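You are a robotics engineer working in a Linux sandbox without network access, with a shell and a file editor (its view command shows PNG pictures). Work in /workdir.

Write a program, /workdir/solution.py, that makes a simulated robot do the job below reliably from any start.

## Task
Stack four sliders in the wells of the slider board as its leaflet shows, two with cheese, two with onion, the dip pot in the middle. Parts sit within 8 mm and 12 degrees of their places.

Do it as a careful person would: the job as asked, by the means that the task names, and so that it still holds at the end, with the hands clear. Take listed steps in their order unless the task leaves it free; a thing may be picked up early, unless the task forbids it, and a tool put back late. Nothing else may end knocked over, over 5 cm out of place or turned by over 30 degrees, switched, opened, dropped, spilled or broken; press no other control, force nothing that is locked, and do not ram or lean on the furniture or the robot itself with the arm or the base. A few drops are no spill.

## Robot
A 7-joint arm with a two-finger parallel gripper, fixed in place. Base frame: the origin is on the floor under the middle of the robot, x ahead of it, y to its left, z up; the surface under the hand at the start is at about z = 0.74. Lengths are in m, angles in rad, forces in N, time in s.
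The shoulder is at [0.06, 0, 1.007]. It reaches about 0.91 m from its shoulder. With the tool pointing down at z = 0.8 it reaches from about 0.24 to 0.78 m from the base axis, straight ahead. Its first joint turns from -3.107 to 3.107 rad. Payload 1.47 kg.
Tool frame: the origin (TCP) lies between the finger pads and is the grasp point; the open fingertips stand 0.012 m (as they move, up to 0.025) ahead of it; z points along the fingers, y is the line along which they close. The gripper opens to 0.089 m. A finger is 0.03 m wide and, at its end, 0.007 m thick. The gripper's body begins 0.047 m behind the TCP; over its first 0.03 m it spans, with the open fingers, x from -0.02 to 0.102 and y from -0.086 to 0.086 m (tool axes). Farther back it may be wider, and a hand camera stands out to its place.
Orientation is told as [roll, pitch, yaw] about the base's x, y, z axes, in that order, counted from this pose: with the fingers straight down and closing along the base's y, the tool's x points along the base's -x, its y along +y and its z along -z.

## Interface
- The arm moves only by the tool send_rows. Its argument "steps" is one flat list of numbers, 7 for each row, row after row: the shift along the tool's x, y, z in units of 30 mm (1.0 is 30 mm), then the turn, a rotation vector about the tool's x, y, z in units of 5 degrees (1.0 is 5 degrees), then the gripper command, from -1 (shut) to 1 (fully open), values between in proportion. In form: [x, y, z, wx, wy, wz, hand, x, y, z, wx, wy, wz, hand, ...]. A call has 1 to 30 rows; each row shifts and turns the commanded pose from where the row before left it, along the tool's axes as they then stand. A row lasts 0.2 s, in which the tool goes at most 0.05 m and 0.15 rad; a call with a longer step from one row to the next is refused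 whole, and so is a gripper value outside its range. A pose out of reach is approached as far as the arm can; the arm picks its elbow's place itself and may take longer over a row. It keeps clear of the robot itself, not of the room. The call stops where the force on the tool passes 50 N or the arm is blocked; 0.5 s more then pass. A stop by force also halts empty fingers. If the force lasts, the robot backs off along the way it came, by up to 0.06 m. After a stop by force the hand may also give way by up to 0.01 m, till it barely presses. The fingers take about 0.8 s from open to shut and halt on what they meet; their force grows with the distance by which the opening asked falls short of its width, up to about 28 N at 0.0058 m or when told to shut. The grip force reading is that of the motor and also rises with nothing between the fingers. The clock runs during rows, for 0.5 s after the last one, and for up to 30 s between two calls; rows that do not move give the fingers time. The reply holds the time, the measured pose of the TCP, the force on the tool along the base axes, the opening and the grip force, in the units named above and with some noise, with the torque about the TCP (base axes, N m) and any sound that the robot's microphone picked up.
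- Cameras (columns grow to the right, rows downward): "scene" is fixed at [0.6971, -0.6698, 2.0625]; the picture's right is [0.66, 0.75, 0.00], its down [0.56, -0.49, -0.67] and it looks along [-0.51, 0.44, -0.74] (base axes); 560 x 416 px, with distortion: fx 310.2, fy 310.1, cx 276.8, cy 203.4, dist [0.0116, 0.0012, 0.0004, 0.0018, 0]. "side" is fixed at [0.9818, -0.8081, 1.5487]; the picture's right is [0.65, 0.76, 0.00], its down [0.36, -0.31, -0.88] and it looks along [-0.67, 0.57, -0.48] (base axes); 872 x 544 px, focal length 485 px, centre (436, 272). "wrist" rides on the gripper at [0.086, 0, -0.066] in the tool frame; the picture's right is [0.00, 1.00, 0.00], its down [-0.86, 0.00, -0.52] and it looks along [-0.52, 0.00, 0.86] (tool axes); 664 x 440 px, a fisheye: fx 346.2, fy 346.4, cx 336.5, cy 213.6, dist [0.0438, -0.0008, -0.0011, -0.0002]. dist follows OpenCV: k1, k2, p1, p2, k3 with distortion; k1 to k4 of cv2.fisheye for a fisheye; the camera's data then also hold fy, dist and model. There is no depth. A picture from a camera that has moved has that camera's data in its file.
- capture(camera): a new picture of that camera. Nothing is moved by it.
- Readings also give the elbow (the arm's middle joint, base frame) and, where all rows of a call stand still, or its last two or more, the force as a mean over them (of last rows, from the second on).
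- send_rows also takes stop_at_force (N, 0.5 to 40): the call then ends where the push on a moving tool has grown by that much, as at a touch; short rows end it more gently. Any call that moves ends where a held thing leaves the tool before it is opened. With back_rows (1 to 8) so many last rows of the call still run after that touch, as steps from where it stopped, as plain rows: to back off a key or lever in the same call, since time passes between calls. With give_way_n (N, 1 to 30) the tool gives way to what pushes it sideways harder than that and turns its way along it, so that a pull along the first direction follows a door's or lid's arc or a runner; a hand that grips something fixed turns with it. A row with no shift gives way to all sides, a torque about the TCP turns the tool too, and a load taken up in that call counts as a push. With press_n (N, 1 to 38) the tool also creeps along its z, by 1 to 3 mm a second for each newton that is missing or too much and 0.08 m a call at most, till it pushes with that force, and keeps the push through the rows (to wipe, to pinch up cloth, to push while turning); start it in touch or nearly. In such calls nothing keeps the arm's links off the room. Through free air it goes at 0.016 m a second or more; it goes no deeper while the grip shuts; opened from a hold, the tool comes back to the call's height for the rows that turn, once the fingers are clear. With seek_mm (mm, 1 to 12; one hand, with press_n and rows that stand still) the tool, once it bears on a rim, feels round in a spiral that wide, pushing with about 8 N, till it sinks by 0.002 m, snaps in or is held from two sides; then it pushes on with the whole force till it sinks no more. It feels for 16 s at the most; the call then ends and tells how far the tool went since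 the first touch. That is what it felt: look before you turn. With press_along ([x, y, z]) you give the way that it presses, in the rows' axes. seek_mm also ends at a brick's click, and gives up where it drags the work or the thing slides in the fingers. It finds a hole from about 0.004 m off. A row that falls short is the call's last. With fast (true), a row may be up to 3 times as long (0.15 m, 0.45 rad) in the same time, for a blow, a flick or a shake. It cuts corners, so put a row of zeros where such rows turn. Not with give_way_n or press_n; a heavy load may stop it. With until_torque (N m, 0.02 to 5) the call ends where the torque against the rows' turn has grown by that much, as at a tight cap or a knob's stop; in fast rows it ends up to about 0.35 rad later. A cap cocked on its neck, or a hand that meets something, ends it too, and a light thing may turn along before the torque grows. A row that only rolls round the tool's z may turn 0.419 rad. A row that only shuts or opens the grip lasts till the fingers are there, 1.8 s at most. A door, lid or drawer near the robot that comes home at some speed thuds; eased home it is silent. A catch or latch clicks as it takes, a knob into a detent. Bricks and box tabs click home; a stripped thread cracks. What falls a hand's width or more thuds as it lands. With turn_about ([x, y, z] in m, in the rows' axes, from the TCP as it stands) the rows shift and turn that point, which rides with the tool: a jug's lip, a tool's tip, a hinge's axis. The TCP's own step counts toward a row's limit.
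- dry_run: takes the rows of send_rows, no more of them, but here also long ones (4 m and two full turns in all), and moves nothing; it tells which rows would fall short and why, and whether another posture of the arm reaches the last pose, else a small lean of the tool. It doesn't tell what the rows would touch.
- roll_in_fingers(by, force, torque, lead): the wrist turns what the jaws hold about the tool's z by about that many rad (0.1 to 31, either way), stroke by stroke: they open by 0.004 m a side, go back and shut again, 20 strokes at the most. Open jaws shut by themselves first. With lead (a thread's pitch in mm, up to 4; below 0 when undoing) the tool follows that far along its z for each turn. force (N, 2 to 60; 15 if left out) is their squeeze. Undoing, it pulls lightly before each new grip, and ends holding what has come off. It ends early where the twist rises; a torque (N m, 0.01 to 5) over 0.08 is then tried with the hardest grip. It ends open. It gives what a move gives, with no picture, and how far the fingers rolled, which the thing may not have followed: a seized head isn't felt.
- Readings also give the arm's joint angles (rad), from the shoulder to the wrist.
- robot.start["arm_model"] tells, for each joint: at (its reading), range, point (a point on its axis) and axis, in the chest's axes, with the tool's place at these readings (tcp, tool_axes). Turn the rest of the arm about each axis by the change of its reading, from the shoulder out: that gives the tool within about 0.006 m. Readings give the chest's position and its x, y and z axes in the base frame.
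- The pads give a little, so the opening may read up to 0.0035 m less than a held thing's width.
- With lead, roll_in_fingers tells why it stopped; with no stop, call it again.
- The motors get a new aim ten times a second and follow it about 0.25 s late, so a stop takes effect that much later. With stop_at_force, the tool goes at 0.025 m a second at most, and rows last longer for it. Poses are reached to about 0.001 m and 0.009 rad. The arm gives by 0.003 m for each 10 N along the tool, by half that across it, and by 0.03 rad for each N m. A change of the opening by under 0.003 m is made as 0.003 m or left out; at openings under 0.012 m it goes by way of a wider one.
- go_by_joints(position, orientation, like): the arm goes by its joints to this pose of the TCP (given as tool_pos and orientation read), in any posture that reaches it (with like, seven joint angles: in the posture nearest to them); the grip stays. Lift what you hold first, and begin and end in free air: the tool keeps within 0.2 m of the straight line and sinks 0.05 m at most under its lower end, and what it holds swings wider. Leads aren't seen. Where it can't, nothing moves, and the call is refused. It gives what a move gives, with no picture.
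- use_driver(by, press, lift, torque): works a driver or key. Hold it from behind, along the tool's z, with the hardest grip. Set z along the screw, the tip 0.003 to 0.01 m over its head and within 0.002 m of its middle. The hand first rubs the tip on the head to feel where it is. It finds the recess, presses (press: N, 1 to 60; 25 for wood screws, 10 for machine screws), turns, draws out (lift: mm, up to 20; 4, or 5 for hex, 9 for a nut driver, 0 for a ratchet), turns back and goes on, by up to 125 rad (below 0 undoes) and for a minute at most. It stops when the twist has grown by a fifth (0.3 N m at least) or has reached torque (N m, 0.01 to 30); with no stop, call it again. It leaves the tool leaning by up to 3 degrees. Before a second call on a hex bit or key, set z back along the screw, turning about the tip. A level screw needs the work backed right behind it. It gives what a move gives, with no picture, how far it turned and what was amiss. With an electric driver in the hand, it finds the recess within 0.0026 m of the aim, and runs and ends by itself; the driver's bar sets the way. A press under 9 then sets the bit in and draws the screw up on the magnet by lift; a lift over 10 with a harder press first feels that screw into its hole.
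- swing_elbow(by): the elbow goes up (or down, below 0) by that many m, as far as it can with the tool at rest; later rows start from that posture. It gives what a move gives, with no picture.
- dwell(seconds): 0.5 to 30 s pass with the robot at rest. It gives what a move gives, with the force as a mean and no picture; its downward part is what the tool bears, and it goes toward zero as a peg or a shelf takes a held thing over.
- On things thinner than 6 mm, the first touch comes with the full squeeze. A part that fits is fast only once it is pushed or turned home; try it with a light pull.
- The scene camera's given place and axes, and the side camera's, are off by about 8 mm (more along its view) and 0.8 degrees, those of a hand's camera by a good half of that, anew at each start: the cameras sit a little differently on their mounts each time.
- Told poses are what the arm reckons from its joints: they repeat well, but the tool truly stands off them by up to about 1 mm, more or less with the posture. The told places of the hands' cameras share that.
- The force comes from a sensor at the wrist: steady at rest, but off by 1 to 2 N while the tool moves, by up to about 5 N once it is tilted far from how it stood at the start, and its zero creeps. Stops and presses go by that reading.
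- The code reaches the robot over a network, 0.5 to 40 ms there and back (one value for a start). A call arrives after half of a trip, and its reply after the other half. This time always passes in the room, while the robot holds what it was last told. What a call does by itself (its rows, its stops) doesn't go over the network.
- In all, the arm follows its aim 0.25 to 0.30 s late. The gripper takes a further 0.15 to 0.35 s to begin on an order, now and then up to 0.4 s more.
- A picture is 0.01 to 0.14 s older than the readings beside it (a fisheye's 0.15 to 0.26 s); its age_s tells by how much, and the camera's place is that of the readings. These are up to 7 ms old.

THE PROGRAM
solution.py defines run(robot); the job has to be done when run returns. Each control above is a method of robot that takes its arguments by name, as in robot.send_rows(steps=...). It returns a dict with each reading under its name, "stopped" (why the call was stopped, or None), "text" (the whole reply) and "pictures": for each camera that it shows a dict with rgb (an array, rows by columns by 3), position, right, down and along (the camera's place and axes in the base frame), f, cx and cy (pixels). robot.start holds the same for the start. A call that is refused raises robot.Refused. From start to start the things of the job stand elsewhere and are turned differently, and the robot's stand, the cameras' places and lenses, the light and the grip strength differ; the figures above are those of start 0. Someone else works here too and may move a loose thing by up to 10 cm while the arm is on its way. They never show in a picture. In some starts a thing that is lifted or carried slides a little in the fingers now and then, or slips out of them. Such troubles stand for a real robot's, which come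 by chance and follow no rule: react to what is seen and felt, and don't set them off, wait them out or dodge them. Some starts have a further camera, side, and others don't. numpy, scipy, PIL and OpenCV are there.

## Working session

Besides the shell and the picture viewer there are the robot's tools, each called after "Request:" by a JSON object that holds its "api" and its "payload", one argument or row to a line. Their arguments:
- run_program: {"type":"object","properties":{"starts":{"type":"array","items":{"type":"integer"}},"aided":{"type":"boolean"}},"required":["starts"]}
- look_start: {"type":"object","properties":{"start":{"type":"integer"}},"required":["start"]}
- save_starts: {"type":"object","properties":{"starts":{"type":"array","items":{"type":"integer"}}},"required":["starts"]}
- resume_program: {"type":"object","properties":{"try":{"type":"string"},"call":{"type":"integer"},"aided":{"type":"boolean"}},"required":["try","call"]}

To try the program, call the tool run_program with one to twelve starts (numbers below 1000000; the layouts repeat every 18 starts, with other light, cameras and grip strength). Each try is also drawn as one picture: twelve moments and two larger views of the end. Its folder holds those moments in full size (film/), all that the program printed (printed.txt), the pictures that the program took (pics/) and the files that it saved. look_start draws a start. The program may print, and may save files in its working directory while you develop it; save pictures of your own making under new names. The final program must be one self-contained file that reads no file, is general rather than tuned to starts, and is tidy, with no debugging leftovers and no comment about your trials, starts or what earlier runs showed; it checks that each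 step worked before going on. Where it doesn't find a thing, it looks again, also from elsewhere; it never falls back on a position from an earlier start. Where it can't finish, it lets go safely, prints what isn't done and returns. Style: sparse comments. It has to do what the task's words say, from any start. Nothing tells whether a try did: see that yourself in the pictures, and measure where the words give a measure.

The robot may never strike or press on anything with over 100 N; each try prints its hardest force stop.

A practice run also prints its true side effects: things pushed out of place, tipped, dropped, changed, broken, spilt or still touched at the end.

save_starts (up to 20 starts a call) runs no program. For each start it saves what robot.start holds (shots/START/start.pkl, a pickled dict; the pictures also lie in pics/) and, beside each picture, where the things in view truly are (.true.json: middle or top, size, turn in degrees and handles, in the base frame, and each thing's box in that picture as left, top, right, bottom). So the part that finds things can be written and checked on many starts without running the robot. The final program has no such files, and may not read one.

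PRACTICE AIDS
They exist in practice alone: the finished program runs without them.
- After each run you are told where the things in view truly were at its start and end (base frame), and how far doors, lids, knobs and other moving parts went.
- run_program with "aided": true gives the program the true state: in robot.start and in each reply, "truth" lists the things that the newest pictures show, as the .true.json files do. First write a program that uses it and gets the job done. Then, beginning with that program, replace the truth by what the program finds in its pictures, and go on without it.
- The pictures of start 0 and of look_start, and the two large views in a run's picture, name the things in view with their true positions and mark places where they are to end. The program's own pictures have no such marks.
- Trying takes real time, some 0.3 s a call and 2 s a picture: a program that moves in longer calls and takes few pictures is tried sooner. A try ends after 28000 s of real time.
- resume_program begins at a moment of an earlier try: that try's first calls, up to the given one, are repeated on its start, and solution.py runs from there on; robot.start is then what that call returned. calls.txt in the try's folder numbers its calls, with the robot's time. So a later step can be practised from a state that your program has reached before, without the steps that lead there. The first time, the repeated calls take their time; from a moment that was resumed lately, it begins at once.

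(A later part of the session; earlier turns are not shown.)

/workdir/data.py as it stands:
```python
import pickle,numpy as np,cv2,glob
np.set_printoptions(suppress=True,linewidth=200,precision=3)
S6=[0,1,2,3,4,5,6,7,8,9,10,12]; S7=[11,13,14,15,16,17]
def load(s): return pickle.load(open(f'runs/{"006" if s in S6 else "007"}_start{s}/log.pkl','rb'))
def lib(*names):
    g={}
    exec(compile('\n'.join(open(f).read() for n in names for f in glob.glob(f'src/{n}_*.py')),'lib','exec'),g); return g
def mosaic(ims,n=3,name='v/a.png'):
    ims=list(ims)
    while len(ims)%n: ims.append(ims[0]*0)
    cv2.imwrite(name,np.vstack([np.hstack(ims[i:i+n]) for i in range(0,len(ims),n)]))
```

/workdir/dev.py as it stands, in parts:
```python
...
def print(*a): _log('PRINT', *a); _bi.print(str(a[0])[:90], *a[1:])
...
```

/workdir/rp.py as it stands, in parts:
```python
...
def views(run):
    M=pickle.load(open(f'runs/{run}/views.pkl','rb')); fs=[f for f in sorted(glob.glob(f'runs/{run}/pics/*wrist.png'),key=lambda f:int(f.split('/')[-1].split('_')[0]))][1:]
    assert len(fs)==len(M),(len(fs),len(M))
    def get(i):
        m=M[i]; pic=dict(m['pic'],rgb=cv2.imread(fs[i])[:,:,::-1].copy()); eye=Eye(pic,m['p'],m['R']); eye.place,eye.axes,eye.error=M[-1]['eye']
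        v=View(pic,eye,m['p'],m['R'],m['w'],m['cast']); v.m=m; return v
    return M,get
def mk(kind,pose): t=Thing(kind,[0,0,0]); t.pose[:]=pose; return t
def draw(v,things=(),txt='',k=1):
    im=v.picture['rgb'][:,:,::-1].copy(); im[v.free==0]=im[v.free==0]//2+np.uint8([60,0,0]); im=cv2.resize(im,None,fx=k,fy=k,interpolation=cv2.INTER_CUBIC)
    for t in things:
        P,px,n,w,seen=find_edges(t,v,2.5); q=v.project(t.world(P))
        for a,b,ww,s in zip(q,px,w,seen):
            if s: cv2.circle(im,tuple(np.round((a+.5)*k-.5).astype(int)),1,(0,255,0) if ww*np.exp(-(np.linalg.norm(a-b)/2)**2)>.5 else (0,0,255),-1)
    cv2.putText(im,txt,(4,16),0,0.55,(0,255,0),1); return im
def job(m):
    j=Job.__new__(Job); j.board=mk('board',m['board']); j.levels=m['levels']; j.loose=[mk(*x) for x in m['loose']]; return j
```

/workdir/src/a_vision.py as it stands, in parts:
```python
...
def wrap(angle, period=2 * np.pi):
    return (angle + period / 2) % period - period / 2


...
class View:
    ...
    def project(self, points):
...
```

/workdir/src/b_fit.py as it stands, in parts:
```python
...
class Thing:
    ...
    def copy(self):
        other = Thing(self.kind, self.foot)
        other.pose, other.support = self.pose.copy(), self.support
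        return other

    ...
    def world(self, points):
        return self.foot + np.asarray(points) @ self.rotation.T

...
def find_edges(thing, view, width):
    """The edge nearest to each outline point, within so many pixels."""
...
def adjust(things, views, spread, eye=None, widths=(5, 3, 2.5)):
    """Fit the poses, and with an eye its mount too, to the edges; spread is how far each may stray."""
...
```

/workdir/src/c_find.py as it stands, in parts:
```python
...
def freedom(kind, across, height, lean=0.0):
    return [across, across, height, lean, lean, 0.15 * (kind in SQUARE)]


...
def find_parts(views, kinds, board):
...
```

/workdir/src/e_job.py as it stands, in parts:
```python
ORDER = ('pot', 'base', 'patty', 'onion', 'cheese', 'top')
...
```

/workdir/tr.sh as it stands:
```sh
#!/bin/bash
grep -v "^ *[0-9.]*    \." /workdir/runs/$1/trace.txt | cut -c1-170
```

```bash
cd /workdir && cat dev.py rp.py
```

```text
import pickle as _pk, time as _tm, traceback as _tb, builtins as _bi
_LOG = open('trace.txt', 'w'); _VIEWS = []; _ST = {'truth': None, 'time': 0, 'n': 0}
_K = {'dip pot': 'pot', 'bun base': 'base', 'grilled patty': 'patty', 'cheese square': 'cheese', 'onion slice': 'onion', 'bun top': 'top', 'slider board': 'board'}
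def _log(*a): _bi.print('%6.1f' % _ST['time'], *a, file=_LOG); _LOG.flush()
def print(*a): _log('PRINT', *a); _bi.print(str(a[0])[:90], *a[1:])
def _cmp(t):
    if t is None: return 'None'
    s = '%s %s lean %.1f sup %.2f' % (t.kind, np.round(t.foot * 1000, 1).tolist(), np.degrees(t.lean), t.support)
    T = [x for x in _ST['truth'] or [] if _K.get(x['name']) == t.kind]
    if T:
        x = min(T, key=lambda x: np.linalg.norm(x['centre'] - t.foot)); d = (t.world([0, 0, t.height / 2]) - x['centre']) * 1000
        s += ' ERR %s tilt %s' % (np.round(d, 1).tolist(), x['tilt'])
        if t.kind in SQUARE: s += ' dyaw %.1f' % np.degrees(wrap(t.pose[5] - np.radians(x['yaw']), np.pi / 2))
    return s
_note = Arm.note
def note(self, r):
    out = _note(self, r); _ST['time'] = r['time']; _ST['n'] += 1
    if r.get('truth'): _ST['truth'] = r['truth']
    _log('   .', _ST['n'], r['tool_pos'], r['orientation'], 'F', r['contact_force'], 'w', r['grip_width'], r['gripper_force'], 'q6 %.2f q7 %.2f' % tuple(r['joint angles'][5:]), (out or '')[:70]); return out
Arm.note = note
_look = Job.look
def look(self):
    v = _look(self); _ST['n'] += 1
    _VIEWS.append(dict(pic={k: x for k, x in v.picture.items() if k != 'rgb'}, p=v.position, R=v.rotation, w=self.arm.width, truth=_ST['truth'], eye=(self.eye.place, self.eye.axes, self.eye.error.copy()), cast=self.cast,
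                       board=self.board and self.board.pose.copy(), levels=dict(self.levels), held=self.held and (self.held[0].kind, self.in_hand().pose), loose=[(t.kind, t.pose.copy()) for t in self.loose]))
    _log('PIC', len(_VIEWS) - 1); return v
Job.look = look
def _wrapf(name):
    f = globals()[name]
    def g(*a, **k):
        r = f(*a, **k)
        if name == 'follow' or _ST.get('pick'): _log(name, _cmp(r) if r else 'None ' + _cmp(a[0]))
        return r
    globals()[name] = g
_wrapf('follow'); _wrapf('settle_pose')
def _wrapm(name, before=None, after=None):
    f = getattr(Job, name)
    def g(self, *a, **k):
        if before: before(self, *a)
        try: r = f(self, *a, **k)
        finally:
            if name == 'pick': _ST['pick'] = False
        if after: after(self, r, *a)
        return r
    setattr(Job, name, g)
_wrapm('pick', lambda s, p, seat: (_ST.update(pick=True), _log('PICK', _cmp(p))), lambda s, r, *a: _log('GRIPPED', s.arm.width, s.arm.squeeze))
_wrapm('plan_grip', None, lambda s, r, p, seat: _log('PLAN twist %.0f tilt %.0f gap %.1f' % (np.degrees(twist_of(p.foot, r)), np.degrees(np.arcsin(r[2, 0])), 1000 * s.finger_gap(p, yaw_of(r @ FLIP)))))
_wrapm('measure_hold', lambda s: _log('HOLD0', _cmp(s.in_hand())), lambda s, r: _log('HOLD1', _cmp(s.in_hand())))
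_wrapm('let_go', lambda s: _log('LETGO', _cmp(s.in_hand())))
_wrapm('place', lambda s, w: _log('PLACE', w, _cmp(s.seat(w, s.levels[w]))), lambda s, r, w: _log('PLACED', w, _cmp(s.seat(w, s.levels[w] - 1))))
_wrapm('find_board', None, lambda s, r: _log('BOARD', _cmp(s.board), np.round(s.eye.error * 1000, 1)))
_wrapm('take_stock', None, lambda s, r, v: [_log('STOCK', _cmp(t)) for t in s.loose])
_wrapm('sits', None, lambda s, r, w, v: r or _log('NOTSIT', w))
_run = run
def run(robot):
    t0 = _tm.process_time()
    try: _run(robot)
    except Exception: _log(_tb.format_exc()); raise
    finally: _log('CPU', _tm.process_time() - t0); _pk.dump(_VIEWS, open('views.pkl', 'wb'))
from data import *
G=lib('a','b','c','d','e'); globals().update(G)
def views(run):
    M=pickle.load(open(f'runs/{run}/views.pkl','rb')); fs=[f for f in sorted(glob.glob(f'runs/{run}/pics/*wrist.png'),key=lambda f:int(f.split('/')[-1].split('_')[0]))][1:]
    assert len(fs)==len(M),(len(fs),len(M))
    def get(i):
        m=M[i]; pic=dict(m['pic'],rgb=cv2.imread(fs[i])[:,:,::-1].copy()); eye=Eye(pic,m['p'],m['R']); eye.place,eye.axes,eye.error=M[-1]['eye']
        v=View(pic,eye,m['p'],m['R'],m['w'],m['cast']); v.m=m; return v
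    return M,get
def mk(kind,pose): t=Thing(kind,[0,0,0]); t.pose[:]=pose; return t
def draw(v,things=(),txt='',k=1):
    im=v.picture['rgb'][:,:,::-1].copy(); im[v.free==0]=im[v.free==0]//2+np.uint8([60,0,0]); im=cv2.resize(im,None,fx=k,fy=k,interpolation=cv2.INTER_CUBIC)
    for t in things:
        P,px,n,w,seen=find_edges(t,v,2.5); q=v.project(t.world(P))
        for a,b,ww,s in zip(q,px,w,seen):
            if s: cv2.circle(im,tuple(np.round((a+.5)*k-.5).astype(int)),1,(0,255,0) if ww*np.exp(-(np.linalg.norm(a-b)/2)**2)>.5 else (0,0,255),-1)
    cv2.putText(im,txt,(4,16),0,0.55,(0,255,0),1); return im
def job(m):
    j=Job.__new__(Job); j.board=mk('board',m['board']); j.levels=m['levels']; j.loose=[mk(*x) for x in m['loose']]; return j
```

```bash
cd /workdir && ls runs && ./tr.sh 013_start3 | grep -v "^ *[0-9.]* \(follow\|settle_pose\)" | head -190
```

```text
002_start11
003_start0
004_start0
005_start11
006_start0
006_start1
006_start10
006_start12
006_start2
006_start3
006_start4
006_start5
006_start6
006_start7
006_start8
006_start9
007_start11
007_start13
007_start14
007_start15
007_start16
007_start17
008_start13
009_start13
010_start3
011_start3
012_start3
013_start0
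013_start3
   5.6 PIC 0
   7.8 PIC 1
  12.2 PIC 2
  16.6 PIC 3
  21.1 PIC 4
  21.1 BOARD board [330.7, 435.3, 739.0] lean 0.0 sup 0.97 ERR [-1.3, 0.3, -0.5] tilt 0 dyaw -0.4 [-4.6 -0.1 10.7 -1.2 10.2  9.8]
  25.0 PIC 5
  28.0 PIC 6
  30.8 PIC 7
  33.5 PIC 8
  36.1 PIC 9
  39.4 PIC 10
  39.4 STOCK onion [494.7, 255.8, 743.2] lean 0.0 sup 0.84 ERR [-1.3, -0.2, -5.3] tilt 0
  39.4 STOCK patty [510.4, 163.7, 738.2] lean 0.0 sup 0.84 ERR [-1.6, -0.3, -1.8] tilt 0
  39.4 STOCK cheese [436.0, 196.7, 745.5] lean 0.0 sup 0.82 ERR [-1.0, -0.3, -3.0] tilt 0 dyaw -0.8
  39.4 STOCK base [186.5, 529.7, 743.0] lean 0.0 sup 0.68 ERR [-1.5, -1.3, -1.0] tilt 0
  39.4 STOCK base [125.7, 474.2, 740.9] lean 0.0 sup 0.66 ERR [-1.3, -0.8, -3.1] tilt 0
  39.4 STOCK cheese [375.0, 137.5, 743.9] lean 0.0 sup 0.78 ERR [-4.0, -0.5, -4.6] tilt 0 dyaw -0.8
  39.4 STOCK top [69.4, 536.5, 740.9] lean 0.0 sup 0.86 ERR [-0.6, -0.5, -2.6] tilt 0
  39.4 STOCK onion [553.9, 314.5, 748.6] lean 0.0 sup 0.78 ERR [57.9, 58.5, 0.1] tilt 0
  39.4 STOCK top [7.3, 480.6, 740.6] lean 0.0 sup 0.87 ERR [-1.7, 0.6, -2.9] tilt 0
  39.4 STOCK patty [315.8, 193.6, 738.7] lean 0.0 sup 0.86 ERR [-4.2, 1.6, -5.3] tilt 0
  39.4 STOCK patty [251.0, 292.1, 747.6] lean 5.6 sup 0.70 ERR [-2.1, 3.5, 7.6] tilt 0
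  39.4 STOCK pot [154.6, 318.3, 737.4] lean 0.0 sup 0.86 ERR [-2.4, -1.7, -2.6] tilt 0
  39.4 STOCK base [63.2, 417.6, 741.3] lean 4.7 sup 0.82 ERR [-2.3, -1.0, -2.8] tilt 0
  39.4 PICK pot [154.6, 318.3, 737.4] lean 0.0 sup 0.86 ERR [-2.4, -1.7, -2.6] tilt 0
  39.4 PLAN twist 0 tilt 0 gap 27.8
  48.6 PIC 11
  53.4 PIC 12
  60.2 GRIPPED 0.0352 7.8
  60.2 PLACE (0, 0) pot [330.7, 435.3, 751.0] lean 0.0 sup 0.00 ERR [173.7, 116.3, 11.0] tilt 0
  65.1 HOLD0 pot [330.8, 435.6, 764.4] lean 0.1 sup 0.92 ERR [-1.2, 0.6, -1.6] tilt 0
  66.1 PIC 13
  66.1 HOLD1 pot [331.1, 435.6, 764.9] lean 0.5 sup 0.78 ERR [-0.8, 0.5, -1.1] tilt 0
  69.8 LETGO pot [330.6, 434.8, 751.1] lean 0.5 sup 0.78 ERR [-0.3, -0.3, -0.9] tilt 0
  73.7 PLACED (0, 0) pot [330.8, 434.7, 751.0] lean 0.0 sup 0.00 ERR [-0.2, -0.3, -1.0] tilt 0
  76.5 PIC 14
  76.5 PICK base [186.5, 529.7, 743.0] lean 0.0 sup 0.68 ERR [-1.5, -1.3, -1.0] tilt 0
  76.5 PLAN twist 0 tilt 2 gap 23.1
  79.3 PIC 15
  84.8 PIC 16
  90.2 GRIPPED 0.0548 4.5
  90.2 PLACE (1, -1) base [404.1, 427.2, 751.0] lean 0.0 sup 0.00 ERR [156.1, -160.8, 7.0] tilt 0
  96.2 HOLD0 base [404.5, 427.0, 765.3] lean 0.1 sup 0.89 ERR [-0.5, -1.1, -0.7] tilt 0
  97.3 PIC 17
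  97.3 HOLD1 base [403.9, 427.7, 765.1] lean 0.5 sup 0.78 ERR [-1.2, -0.3, -0.9] tilt 0
 101.2 LETGO base [404.1, 427.9, 751.0] lean 0.5 sup 0.78 ERR [-0.9, -0.1, -1.0] tilt 0
 105.1 PLACED (1, -1) base [404.0, 427.5, 751.0] lean 0.0 sup 0.00 ERR [-1.0, -0.5, -1.0] tilt 0
 107.9 PIC 18
 107.9 PICK base [125.7, 474.2, 740.9] lean 0.0 sup 0.66 ERR [-1.3, -0.8, -3.1] tilt 0
 107.9 PLAN twist 0 tilt 0 gap 13.4
 110.9 PIC 19
 116.3 PIC 20
 122.0 GRIPPED 0.0548 2.9
 122.0 PLACE (-1, -1) base [322.5, 362.5, 751.0] lean 0.0 sup 0.00 ERR [-82.5, -65.5, -1.0] tilt 0
 128.1 HOLD0 base [322.3, 363.2, 764.7] lean 0.2 sup 0.89 ERR [-0.7, 0.1, -0.3] tilt 0
 129.1 PIC 21
 129.1 HOLD1 base [321.9, 363.1, 764.4] lean 0.7 sup 0.84 ERR [-1.1, 0.0, -0.6] tilt 0
 132.9 LETGO base [324.9, 362.8, 750.7] lean 0.7 sup 0.84 ERR [-0.1, -0.3, -1.3] tilt 0
 136.7 PLACED (-1, -1) base [324.5, 362.3, 751.0] lean 0.0 sup 0.00 ERR [-0.5, -0.7, -1.0] tilt 0
 139.4 PIC 22
 139.4 PICK base [63.2, 417.6, 741.3] lean 4.7 sup 0.82 ERR [-2.3, -1.0, -2.8] tilt 0
 139.4 PLAN twist -45 tilt 2 gap 6.4
 143.3 PIC 23
 149.5 PIC 24
 154.9 GRIPPED 0.0553 3.6
 154.9 PLACE (1, 1) base [339.2, 508.1, 751.0] lean 0.0 sup 0.00 ERR [-65.8, 80.1, -1.0] tilt 0
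 161.6 HOLD0 base [339.4, 508.2, 764.2] lean 0.2 sup 0.86 ERR [0.3, 0.2, -0.8] tilt 0
 162.6 PIC 25
 162.6 HOLD1 base [339.3, 509.2, 765.4] lean 1.9 sup 0.78 ERR [0.1, 1.1, -0.6] tilt 0
 166.1 LETGO base [337.7, 507.9, 751.7] lean 1.9 sup 0.78 ERR [-0.5, 0.8, -0.3] tilt 0
 169.9 PLACED (1, 1) base [338.0, 508.3, 751.0] lean 0.0 sup 0.00 ERR [0.0, 1.3, -1.0] tilt 0
 172.7 PIC 26
 175.7 PIC 27
 178.5 PIC 28
 181.3 PIC 29
 184.1 PIC 30
 186.9 PIC 31
 190.1 PIC 32
 190.1 STOCK onion [494.9, 255.4, 742.9] lean 0.0 sup 0.83 ERR [-1.1, -0.6, -5.6] tilt 0
 190.1 STOCK patty [510.6, 163.2, 738.4] lean 0.0 sup 0.82 ERR [-1.4, -0.8, -1.6] tilt 0
 190.1 STOCK cheese [435.7, 196.5, 744.6] lean 0.0 sup 0.82 ERR [-1.3, -0.5, -3.9] tilt 0 dyaw -0.8
 190.1 STOCK cheese [373.4, 136.9, 741.4] lean 0.0 sup 0.79 ERR [-5.6, -1.1, -7.1] tilt 0 dyaw -1.0
 190.1 STOCK top [69.7, 536.9, 740.8] lean 5.2 sup 0.86 ERR [-1.1, -0.9, -2.7] tilt 0
 190.1 STOCK onion [553.5, 313.7, 746.8] lean 0.0 sup 0.79 ERR [57.5, 57.7, -1.7] tilt 0
 190.1 STOCK base [246.9, 587.6, 742.6] lean 0.0 sup 0.61 ERR [-1.1, -0.4, -1.4] tilt 0
 190.1 STOCK patty [315.8, 193.6, 738.7] lean 0.0 sup 0.87 ERR [-4.2, 1.6, -5.3] tilt 0
 190.1 STOCK patty [250.9, 292.0, 747.3] lean 5.7 sup 0.70 ERR [-2.2, 3.3, 7.3] tilt 0
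 190.1 STOCK top [7.2, 480.5, 740.5] lean 0.0 sup 0.84 ERR [-1.8, 0.5, -3.0] tilt 0
 190.1 PICK base [246.9, 587.6, 742.6] lean 0.0 sup 0.61 ERR [-1.1, -0.4, -1.4] tilt 0
 190.1 PLAN twist 0 tilt 0 gap 29.3
 199.8 PIC 33
 205.2 PIC 34
 211.3 GRIPPED 0.0553 4.6
 211.3 PLACE (-1, 1) base [258.0, 443.6, 751.0] lean 0.0 sup 0.00 ERR [-80.0, -63.4, -1.0] tilt 0
 217.1 HOLD0 base [258.6, 444.1, 764.6] lean 0.1 sup 0.89 ERR [-0.4, -0.9, -1.4] tilt 0
 218.1 PIC 35
 218.1 HOLD1 base [258.4, 444.1, 764.5] lean 0.1 sup 0.87 ERR [-0.6, -0.9, -1.5] tilt 0
 221.8 LETGO base [258.1, 442.5, 751.4] lean 0.1 sup 0.87 ERR [-0.9, -0.4, -1.6] tilt 0
 225.6 PLACED (-1, 1) base [257.5, 442.1, 751.0] lean 0.0 sup 0.00 ERR [-1.5, -0.9, -1.0] tilt 0
 228.3 PIC 36
 228.3 PICK patty [250.9, 292.0, 747.3] lean 5.7 sup 0.70 ERR [-2.2, 3.3, 7.3] tilt 0
 228.3 PLAN twist 22 tilt 0 gap 17.5
 231.2 PIC 37
 236.8 PIC 38
 243.1 GRIPPED 0.0545 2.7
 243.1 PLACE (1, 1) patty [338.9, 508.0, 767.0] lean 0.0 sup 0.00 ERR [-92.1, 208.0, 23.0] tilt 0
 248.4 HOLD0 patty [338.8, 507.7, 780.6] lean 0.3 sup 0.86 ERR [-1.2, -0.3, -1.4] tilt 0
 249.4 PIC 39
 249.4 HOLD1 patty [338.0, 507.2, 779.9] lean 0.2 sup 0.78 ERR [-1.9, -0.9, -2.1] tilt 0
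 253.5 LETGO patty [337.8, 508.8, 765.7] lean 0.4 sup 0.78 ERR [-2.2, -1.2, -2.3] tilt 0
 257.0 PLACED (1, 1) patty [338.2, 508.1, 767.0] lean 0.0 sup 0.00 ERR [-1.8, -0.9, -1.0] tilt 0
 259.8 PIC 40
 259.8 PICK patty [315.8, 193.6, 738.7] lean 0.0 sup 0.87 ERR [-4.2, 1.6, -5.3] tilt 0
 259.8 PLAN twist 0 tilt 0 gap 7.5
 262.6 PIC 41
 268.1 PIC 42
 274.2 GRIPPED 0.0548 3.2
 274.2 PLACE (-1, 1) patty [257.7, 443.5, 767.0] lean 0.0 sup 0.00 ERR [-82.3, -65.5, -1.0] tilt 0
 279.7 HOLD0 patty [257.6, 442.9, 780.8] lean 0.3 sup 0.84 ERR [-1.4, -1.1, -2.2] tilt 0
 280.7 PIC 43
 280.7 HOLD1 patty [257.0, 442.8, 780.6] lean 0.8 sup 0.83 ERR [-2.0, -1.1, -2.4] tilt 0
 285.1 LETGO patty [257.2, 442.1, 765.4] lean 0.8 sup 0.83 ERR [-1.8, -0.8, -2.6] tilt 0
 288.6 PLACED (-1, 1) patty [257.2, 441.9, 767.0] lean 0.0 sup 0.00 ERR [-1.8, -1.1, -1.0] tilt 0
 291.4 PIC 44
 291.4 PICK patty [510.6, 163.2, 738.4] lean 0.0 sup 0.82 ERR [-1.4, -0.8, -1.6] tilt 0
 291.4 PLAN twist 0 tilt 0 gap 14.3
 295.4 PIC 45
 301.8 PIC 46
 309.2 GRIPPED 0.0548 4.3
 309.2 PLACE (1, -1) patty [403.7, 427.1, 767.0] lean 0.0 sup 0.00 ERR [63.7, -81.9, -1.0] tilt 0
 315.3 HOLD0 patty [403.8, 426.9, 780.8] lean 0.3 sup 0.85 ERR [-0.2, -1.2, -1.2] tilt 0
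 316.3 PIC 47
 316.3 HOLD1 patty [402.4, 427.4, 780.0] lean 0.2 sup 0.83 ERR [-1.6, -0.7, -2.0] tilt 0
 320.3 LETGO patty [404.5, 427.6, 765.6] lean 0.2 sup 0.83 ERR [-1.5, -0.5, -2.4] tilt 0
 323.8 PLACED (1, -1) patty [403.7, 427.7, 767.0] lean 0.0 sup 0.00 ERR [-2.3, -0.3, -1.0] tilt 0
 326.6 PIC 48
 329.6 PIC 49
 332.4 PIC 50
 335.2 PIC 51
 337.8 PIC 52
 340.4 PIC 53
 344.4 PIC 54
 344.4 STOCK onion [495.4, 254.9, 743.5] lean 0.0 sup 0.83 ERR [-0.6, -0.1, -5.0] tilt 0
 344.4 STOCK cheese [436.7, 196.0, 745.8] lean 0.0 sup 0.82 ERR [-1.3, -1.0, -2.7] tilt 0 dyaw -0.7
 344.4 STOCK cheese [375.1, 136.6, 743.1] lean 0.0 sup 0.79 ERR [-3.9, -1.4, -5.4] tilt 0 dyaw -0.9
 344.4 STOCK top [69.7, 536.3, 741.6] lean 0.0 sup 0.86 ERR [-0.3, -0.7, -1.9] tilt 0
 344.4 STOCK onion [553.9, 313.4, 747.1] lean 0.0 sup 0.79 ERR [57.9, 58.4, -1.4] tilt 0
 344.4 STOCK top [7.7, 480.5, 741.1] lean 0.0 sup 0.87 ERR [-1.3, 0.5, -2.4] tilt 0
 350.4 PIC 55
 352.8 PIC 56
 356.0 PIC 57
 359.6 PIC 58
 362.6 PIC 59
 365.6 PIC 60
 369.0 PIC 61
 371.5 PIC 62
 374.1 PIC 63
 376.7 PIC 64
 379.7 PIC 65
 382.1 PIC 66
 382.1 STOCK onion [495.4, 254.9, 743.5] lean 0.0 sup 0.83 ERR [-0.6, -0.1, -5.0] tilt 0
 382.1 STOCK cheese [436.7, 196.0, 745.8] lean 0.0 sup 0.82 ERR [-1.3, -1.0, -2.7] tilt 0 dyaw -0.7
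 382.1 STOCK cheese [375.1, 136.6, 743.1] lean 0.0 sup 0.79 ERR [-3.9, -1.4, -5.4] tilt 0 dyaw -0.9
 382.1 STOCK top [69.7, 536.3, 741.6] lean 0.0 sup 0.86 ERR [-0.3, -0.7, -1.9] tilt 0
 382.1 STOCK top [8.5, 480.0, 741.3] lean 0.0 sup 0.73 ERR [-0.5, -0.0, -2.2] tilt 0
 382.1 STOCK patty [429.8, 299.5, 742.9] lean 0.0 sup 0.71 ERR [-2.2, 0.5, -1.1] tilt 0
 382.1 STOCK top [129.5, 591.8, 742.3] lean 0.0 sup 0.73 ERR [-0.5, -1.2, -1.2] tilt 0
 382.1 STOCK onion [553.6, 311.8, 748.3] lean 0.0 sup 0.70 ERR [57.6, 56.8, -0.2] tilt 0
 382.1 STOCK top [190.5, 648.3, 742.8] lean 0.0 sup 0.69 ERR [60.5, 55.3, -0.7] tilt 0
 382.1 PICK patty [429.8, 299.5, 742.9] lean 0.0 sup 0.71 ERR [-2.2, 0.5, -1.1] tilt 0
 382.1 PLAN twist -15 tilt 0 gap 7.1
 391.6 PIC 67
 397.0 PIC 68
 403.6 GRIPPED 0.054 4.5
 403.6 PLACE (-1, -1) patty [322.8, 362.2, 767.0] lean 0.0 sup 0.00 ERR [63.8, -80.8, -1.0] tilt 0
 408.8 HOLD0 patty [323.4, 361.8, 781.0] lean 0.0 sup 0.80 ERR [-0.6, -0.2, -1.0] tilt 0
 409.8 PIC 69
 409.8 HOLD1 patty [323.0, 361.6, 780.3] lean 0.5 sup 0.70 ERR [-2.0, -0.5, -1.7] tilt 0
 413.6 LETGO patty [324.5, 362.5, 765.8] lean 0.5 sup 0.70 ERR [-1.5, -0.6, -2.2] tilt 0
 417.1 PLACED (-1, -1) patty [323.8, 362.1, 767.0] lean 0.0 sup 0.00 ERR [-2.2, -0.9, -1.0] tilt 0
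 419.9 PIC 70
 419.9 PICK onion [553.6, 311.8, 748.3] lean 0.0 sup 0.70 ERR [57.6, 56.8, -0.2] tilt 0
 419.9 PLAN twist 0 tilt 16 gap 82.4
 423.7 PIC 71
 429.3 PIC 72
 436.3 GRIPPED 0.048 4.3
 436.3 PLACE (1, 1) onion [338.8, 508.3, 781.0] lean 0.0 sup 0.00 ERR [-157.2, 253.3, 32.5] tilt 0
 441.4 HOLD0 onion [338.3, 507.8, 795.3] lean 0.0 sup 0.95 ERR [-157.7, 252.8, 46.8] tilt 0
 442.4 PIC 73
```

```bash
cd /workdir && cat data.py t5.py && cat > x1.py <<'E'
from rp import *
M,get=views('013_start3')
ims=[]
for i in (5,6,7,8,9,10):
    v=get(i); j=job(M[11]); ims.append(draw(v,j.loose+[j.board],str(i)))
mosaic(ims)
E
python x1.py
```

```text
import pickle,numpy as np,cv2,glob
np.set_printoptions(suppress=True,linewidth=200,precision=3)
S6=[0,1,2,3,4,5,6,7,8,9,10,12]; S7=[11,13,14,15,16,17]
def load(s): return pickle.load(open(f'runs/{"006" if s in S6 else "007"}_start{s}/log.pkl','rb'))
def lib(*names):
    g={}
    exec(compile('\n'.join(open(f).read() for n in names for f in glob.glob(f'src/{n}_*.py')),'lib','exec'),g); return g
def mosaic(ims,n=3,name='v/a.png'):
    ims=list(ims)
    while len(ims)%n: ims.append(ims[0]*0)
    cv2.imwrite(name,np.vstack([np.hstack(ims[i:i+n]) for i in range(0,len(ims),n)]))
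from data import *
import time,collections
globals().update(lib('a','b','c'))
K={'dip pot':'pot','bun base':'base','grilled patty':'patty','cheese square':'cheese','onion slice':'onion','bun top':'top','slider board':'board'}
for s in range(18):
    st=pickle.load(open(f'shots/{s}/start.pkl','rb')); import json
    t=json.load(open(f'shots/{s}/pics/000_scene.true.json')); t=t if isinstance(t,list) else t['things']
    t0=time.time(); b=spot_board(View(st['pictures']['scene']))
    print(s,None if b is None else ((b.foot-t[0]['centre'])[:2]*1000).round(),end='; ')
print(time.time()-t0)
cal=pickle.load(open('cal.pkl','rb'))
for s in S6:
    L=load(s); eye=Eye(L[0]['pic'],L[0]['p'],L[0]['R']); V=[View(l['pic'],eye,l['p'],l['R'],l['w']) for l in L]
    tb=L[0]['truth'][0]
    bs=[spot_board(v) for v in V[:4]]; print(s,[None if b is None else ((b.foot-tb['centre'])[:2]*1000).round().tolist() for b in bs])
    eye.error[:]=cal[s][2];V=[View(l['pic'],eye,l['p'],l['R'],l['w']) for l in L]; b=Thing('board',[0,0,0]); b.pose[:]=cal[s][3]
    t0=time.time(); F=find_parts(V[:4],['pot','base','patty','cheese','onion','top'],b); 
    T=L[2]['truth'][1:]; E=[]; extra=[]
    for f in F:
        m=[t for t in T if K[t['name']]==f.kind and np.hypot(*(f.foot-t['centre'])[:2])<0.01]
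        if m: E.append([*(f.foot-m[0]['centre'])[:2]*1000,(f.foot[2]-m[0]['foot_top_z'][0])*1000,np.degrees(f.lean),f.support]); T=[t for t in T if t is not m[0]]
        else: extra.append((f.kind,f.foot.round(3).tolist(),round(float(f.support),2)))
    E=np.array(E); print('   %.1fs'%(time.time()-t0),len(F),'max',abs(E).max(0)[:4],'minsup %.2f'%E[:,4].min(),'missing',[(t['name'],t['centre']) for t in T],'extra',extra)
```

View /workdir/v/a.png

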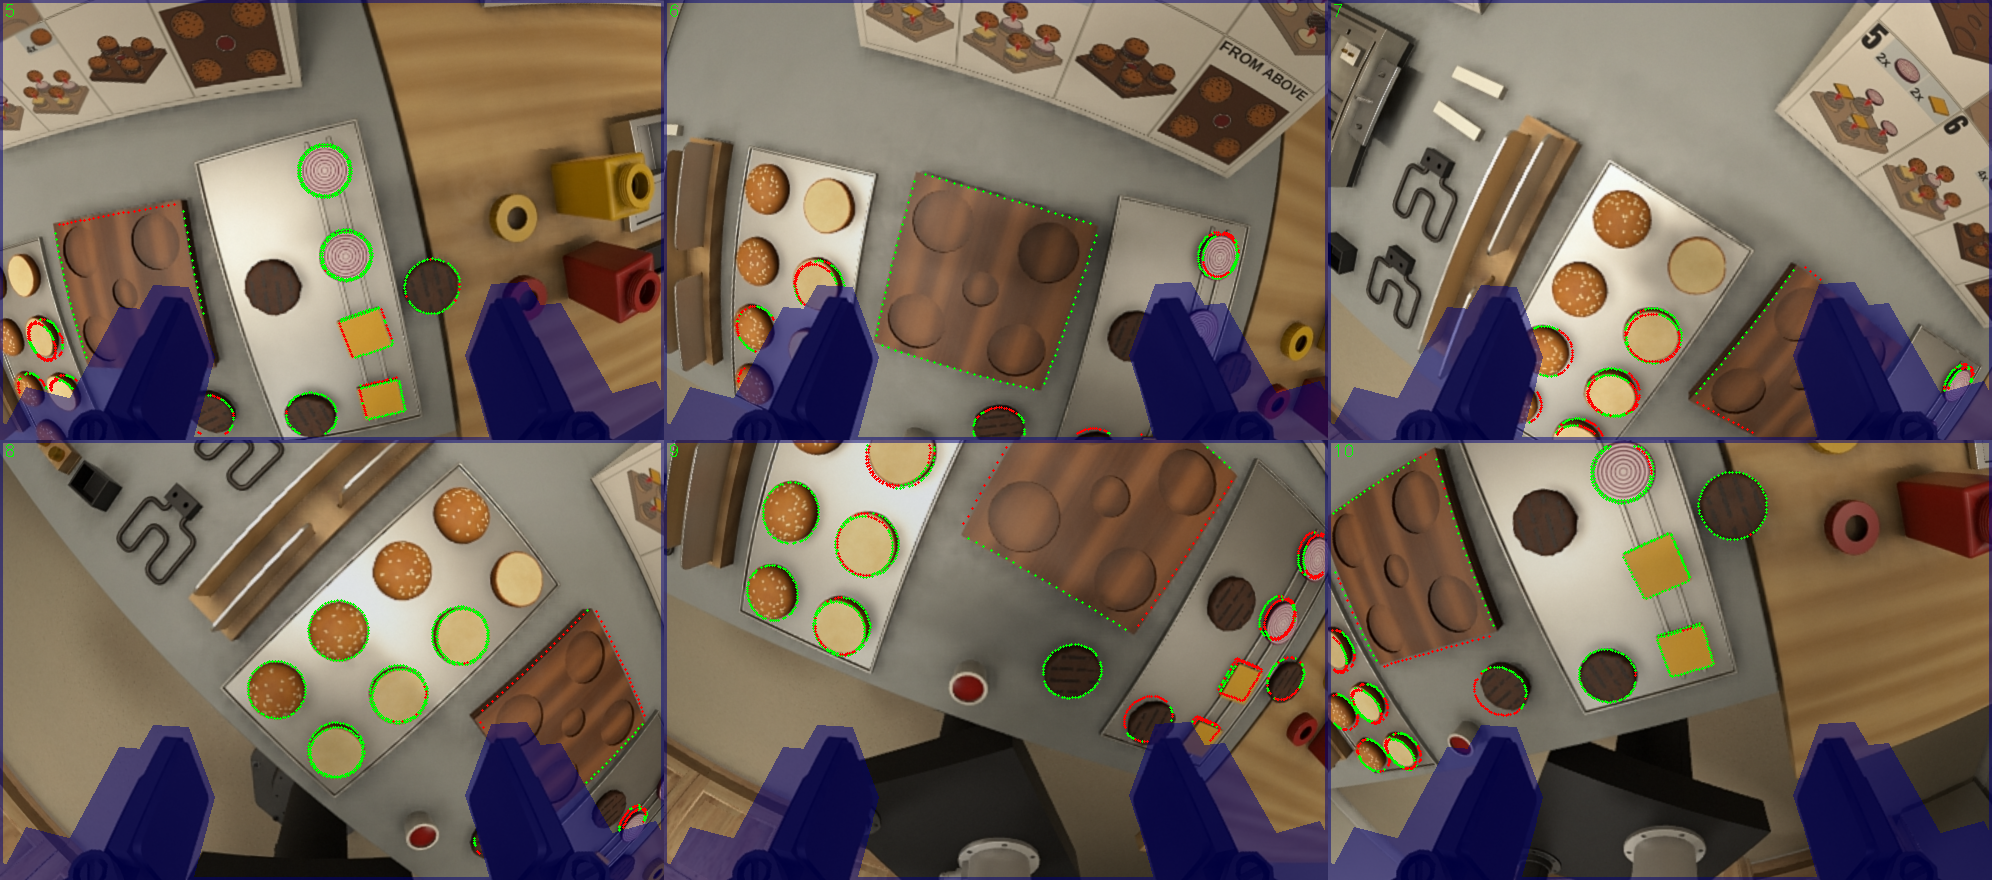

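```bash
cd /workdir && cat > x1.py <<'E'
from rp import *
cal=pickle.load(open('cal.pkl','rb'))
print(cal[3])
M,get=views('013_start3')
print(M[5]['eye'][2],M[-1]['eye'][2],M[5]['board'],M[-1]['board'])
print(M[5]['truth'][0]); print(M[5]['pic'])
ims=[]
for i in (1,2,3,4,14,73):
    v=get(i); v.eye.error=M[5]['eye'][2]; j=job(M[5]); ims.append(draw(v,[j.board],str(i)))
mosaic(ims)
E
python x1.py; grep BOARD runs/013_start3/trace.txt runs/011_start3/trace.txt runs/010_start3/trace.txt runs/013_start0/trace.txt | cut -c1-200
```

```text
(array([ 0.086, -0.001, -0.067]), array([[ 0.001, -0.857, -0.516],
       [ 1.   ,  0.001,  0.   ],
       [ 0.   , -0.516,  0.857]]), array([-0.002,  0.   ,  0.009,  0.005,  0.008, -0.001]), array([ 0.331,  0.435,  0.74 ,  0.   ,  0.   , -2.455]))
[-0.005 -0.     0.011 -0.001  0.01   0.01 ] [-0.005 -0.     0.011 -0.001  0.01   0.01 ] [0.331 0.435 0.739 0.    0.    0.675] [0.331 0.435 0.739 0.    0.    0.673]
{'name': 'slider board', 'centre': [0.332, 0.435, 0.748], 'size': [0.18, 0.18, 0.017], 'yaw': -141.0, 'tilt': 0, 'foot_top_z': [0.74, 0.757]}
{'position': array([0.544, 0.294, 1.087]), 'right': array([ 0.517, -0.856, -0.   ]), 'down': array([-0.853, -0.515,  0.083]), 'along': array([-0.071, -0.042, -0.997]), 'f': 346.2, 'cx': 336.5, 'cy': 213.6, 'fy': 346.4, 'dist': array([ 0.044, -0.001, -0.001, -0.   ]), 'model': 'fisheye', 'age_s': 0.204}
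runs/013_start3/trace.txt:  21.1 BOARD board [330.7, 435.3, 739.0] lean 0.0 sup 0.97 ERR [-1.3, 0.3, -0.5] tilt 0 dyaw -0.4 [-4.6 -0.1 10.7 -1.2 10.2  9.8]
runs/011_start3/trace.txt:  21.0 BOARD board [330.7, 435.2, 739.5] lean 0.0 sup 0.98 ERR [-1.3, 0.2, 0.0] tilt 0 dyaw -0.2 [-5.2  0.1  9.6  1.  13.6  7. ]
runs/013_start0/trace.txt:  22.0 BOARD board [454.6, 465.7, 740.5] lean 0.0 sup 0.98 ERR [-0.4, -0.3, 1.0] tilt 0 dyaw 0.5 [ -1.8  -1.8   1.6  -6.7  -0.9 -14.2]grep: runs/010_start3/trace.txt: No such file or directory
```

View /workdir/v/a.png

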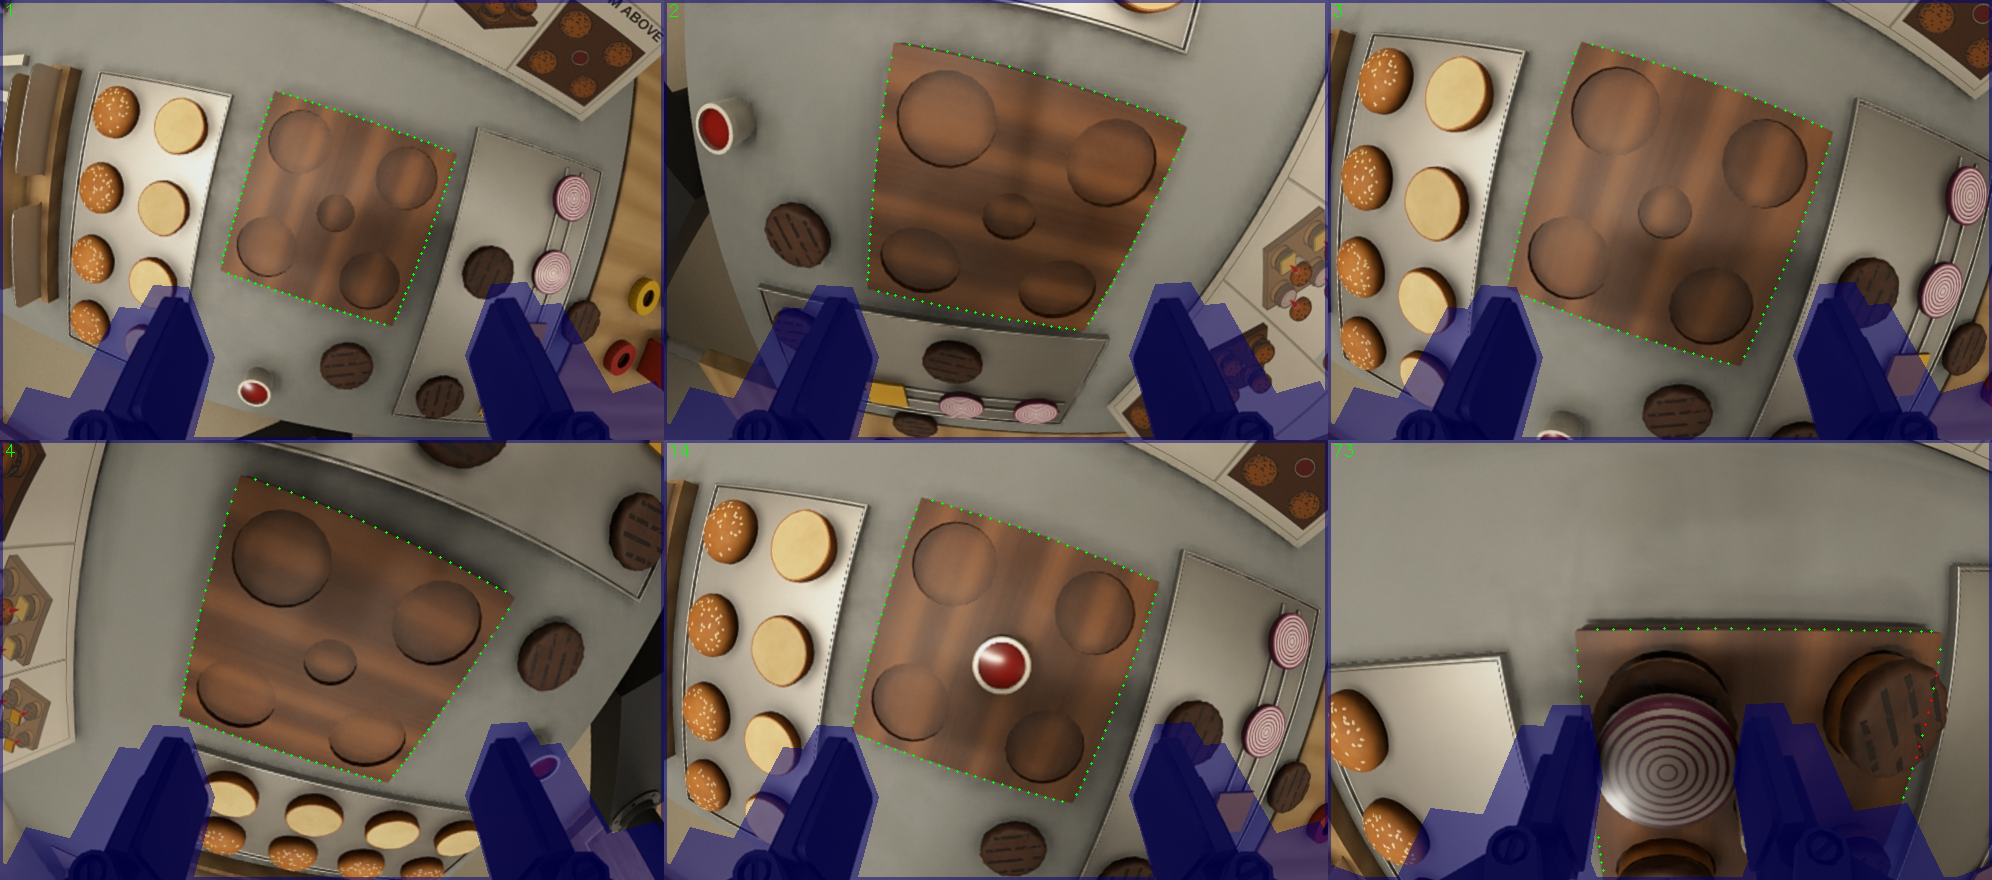

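```bash
cd /workdir && cat > x1.py <<'E'
from rp import *
for run in ('013_start3','013_start0'):
  M,get=views(run)
  for idx in ([1,2,3,4],list(range(1,11))):
    V=[get(i) for i in range(0,11)]; eye=V[0].eye; eye.error=M[5]['eye'][2].copy()
    for v in V: v.eye=eye
    b=mk('board',M[5]['board'])
    adjust([b],[V[i] for i in idx],freedom('board',0.02,0.003),eye,(8,5,3,2.5))
    t=M[5]['truth'][0]
    print(run,len(idx),(eye.error*1000).round(1),((b.foot-t['centre'])*1000+[0,0,8]).round(1),np.degrees(wrap(b.pose[5]-np.radians(t['yaw']),np.pi/2)).round(2),b.support)
    out=[]
    for v in V:
        P,px,n,w,seen=find_edges(b,v,6); r=((v.project(b.world(P))-px)*n).sum(1)[w>.5]; out.append(np.median(abs(r)))
    print(np.round(out,1))
    F=find_parts(V[5:],list(ORDER),b); print(len(F),Counter(f.kind for f in F),np.round([f.support for f in F],2))
E
python x1.py
```

```text
013_start3 4 [-4.6  0.1 10.8 -2.4 10.3 13.2] [-1.3  0.3 -1.1] -0.57 0.9743063762519483
[0.3 0.1 0.3 0.3 0.1 1.4 0.8 1.  2.8 2.6 2.1]
11 Counter({'onion': 2, 'patty': 2, 'cheese': 2, 'base': 2, 'top': 2, 'pot': 1}) [0.8  0.78 0.72 0.64 0.77 0.72 0.79 0.8  0.78 0.78 0.71]
013_start3 10 [-4.6 -0.2  9.   3.4 12.  -1. ] [-1.2  0.1  0.4] 0.32 0.9696358087454873
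[0.1 0.1 0.3 0.3 0.1 0.3 0.2 0.1 0.3 0.1 0.3]
17 Counter({'patty': 4, 'base': 4, 'top': 4, 'onion': 2, 'cheese': 2, 'pot': 1}) [0.97 0.95 0.97 0.95 0.86 0.88 0.91 0.96 0.95 0.95 0.96 0.87 0.96 0.96 0.96 0.97 0.88]
013_start0 4 [ -1.9  -1.9   1.5  -5.2  -0.7 -18.2] [-0.3 -0.3  0.5] 0.72 0.9769407444969228
[0.1 0.2 0.2 0.3 0.2 0.9 0.5 1.7 1.1 1.7 1.9]
16 Counter({'patty': 4, 'top': 4, 'base': 4, 'cheese': 2, 'onion': 2}) [0.79 0.7  0.85 0.79 0.8  0.71 0.84 0.75 0.69 0.71 0.78 0.78 0.72 0.79 0.87 0.96]
013_start0 10 [-2.2 -0.8  1.5 -6.6  0.7 -6.9] [-0.5 -0.2  0.4] 0.08 0.9629407495460797
[0.4 0.2 0.4 0.2 0.3 0.3 0.2 0.1 0.2 0.2 0.2]
17 Counter({'patty': 4, 'top': 4, 'base': 4, 'cheese': 2, 'onion': 2, 'pot': 1}) [0.98 0.95 0.96 0.94 0.92 0.92 0.96 0.91 0.96 0.89 0.87 0.97 0.97 0.92 0.97 0.97 0.96]
```

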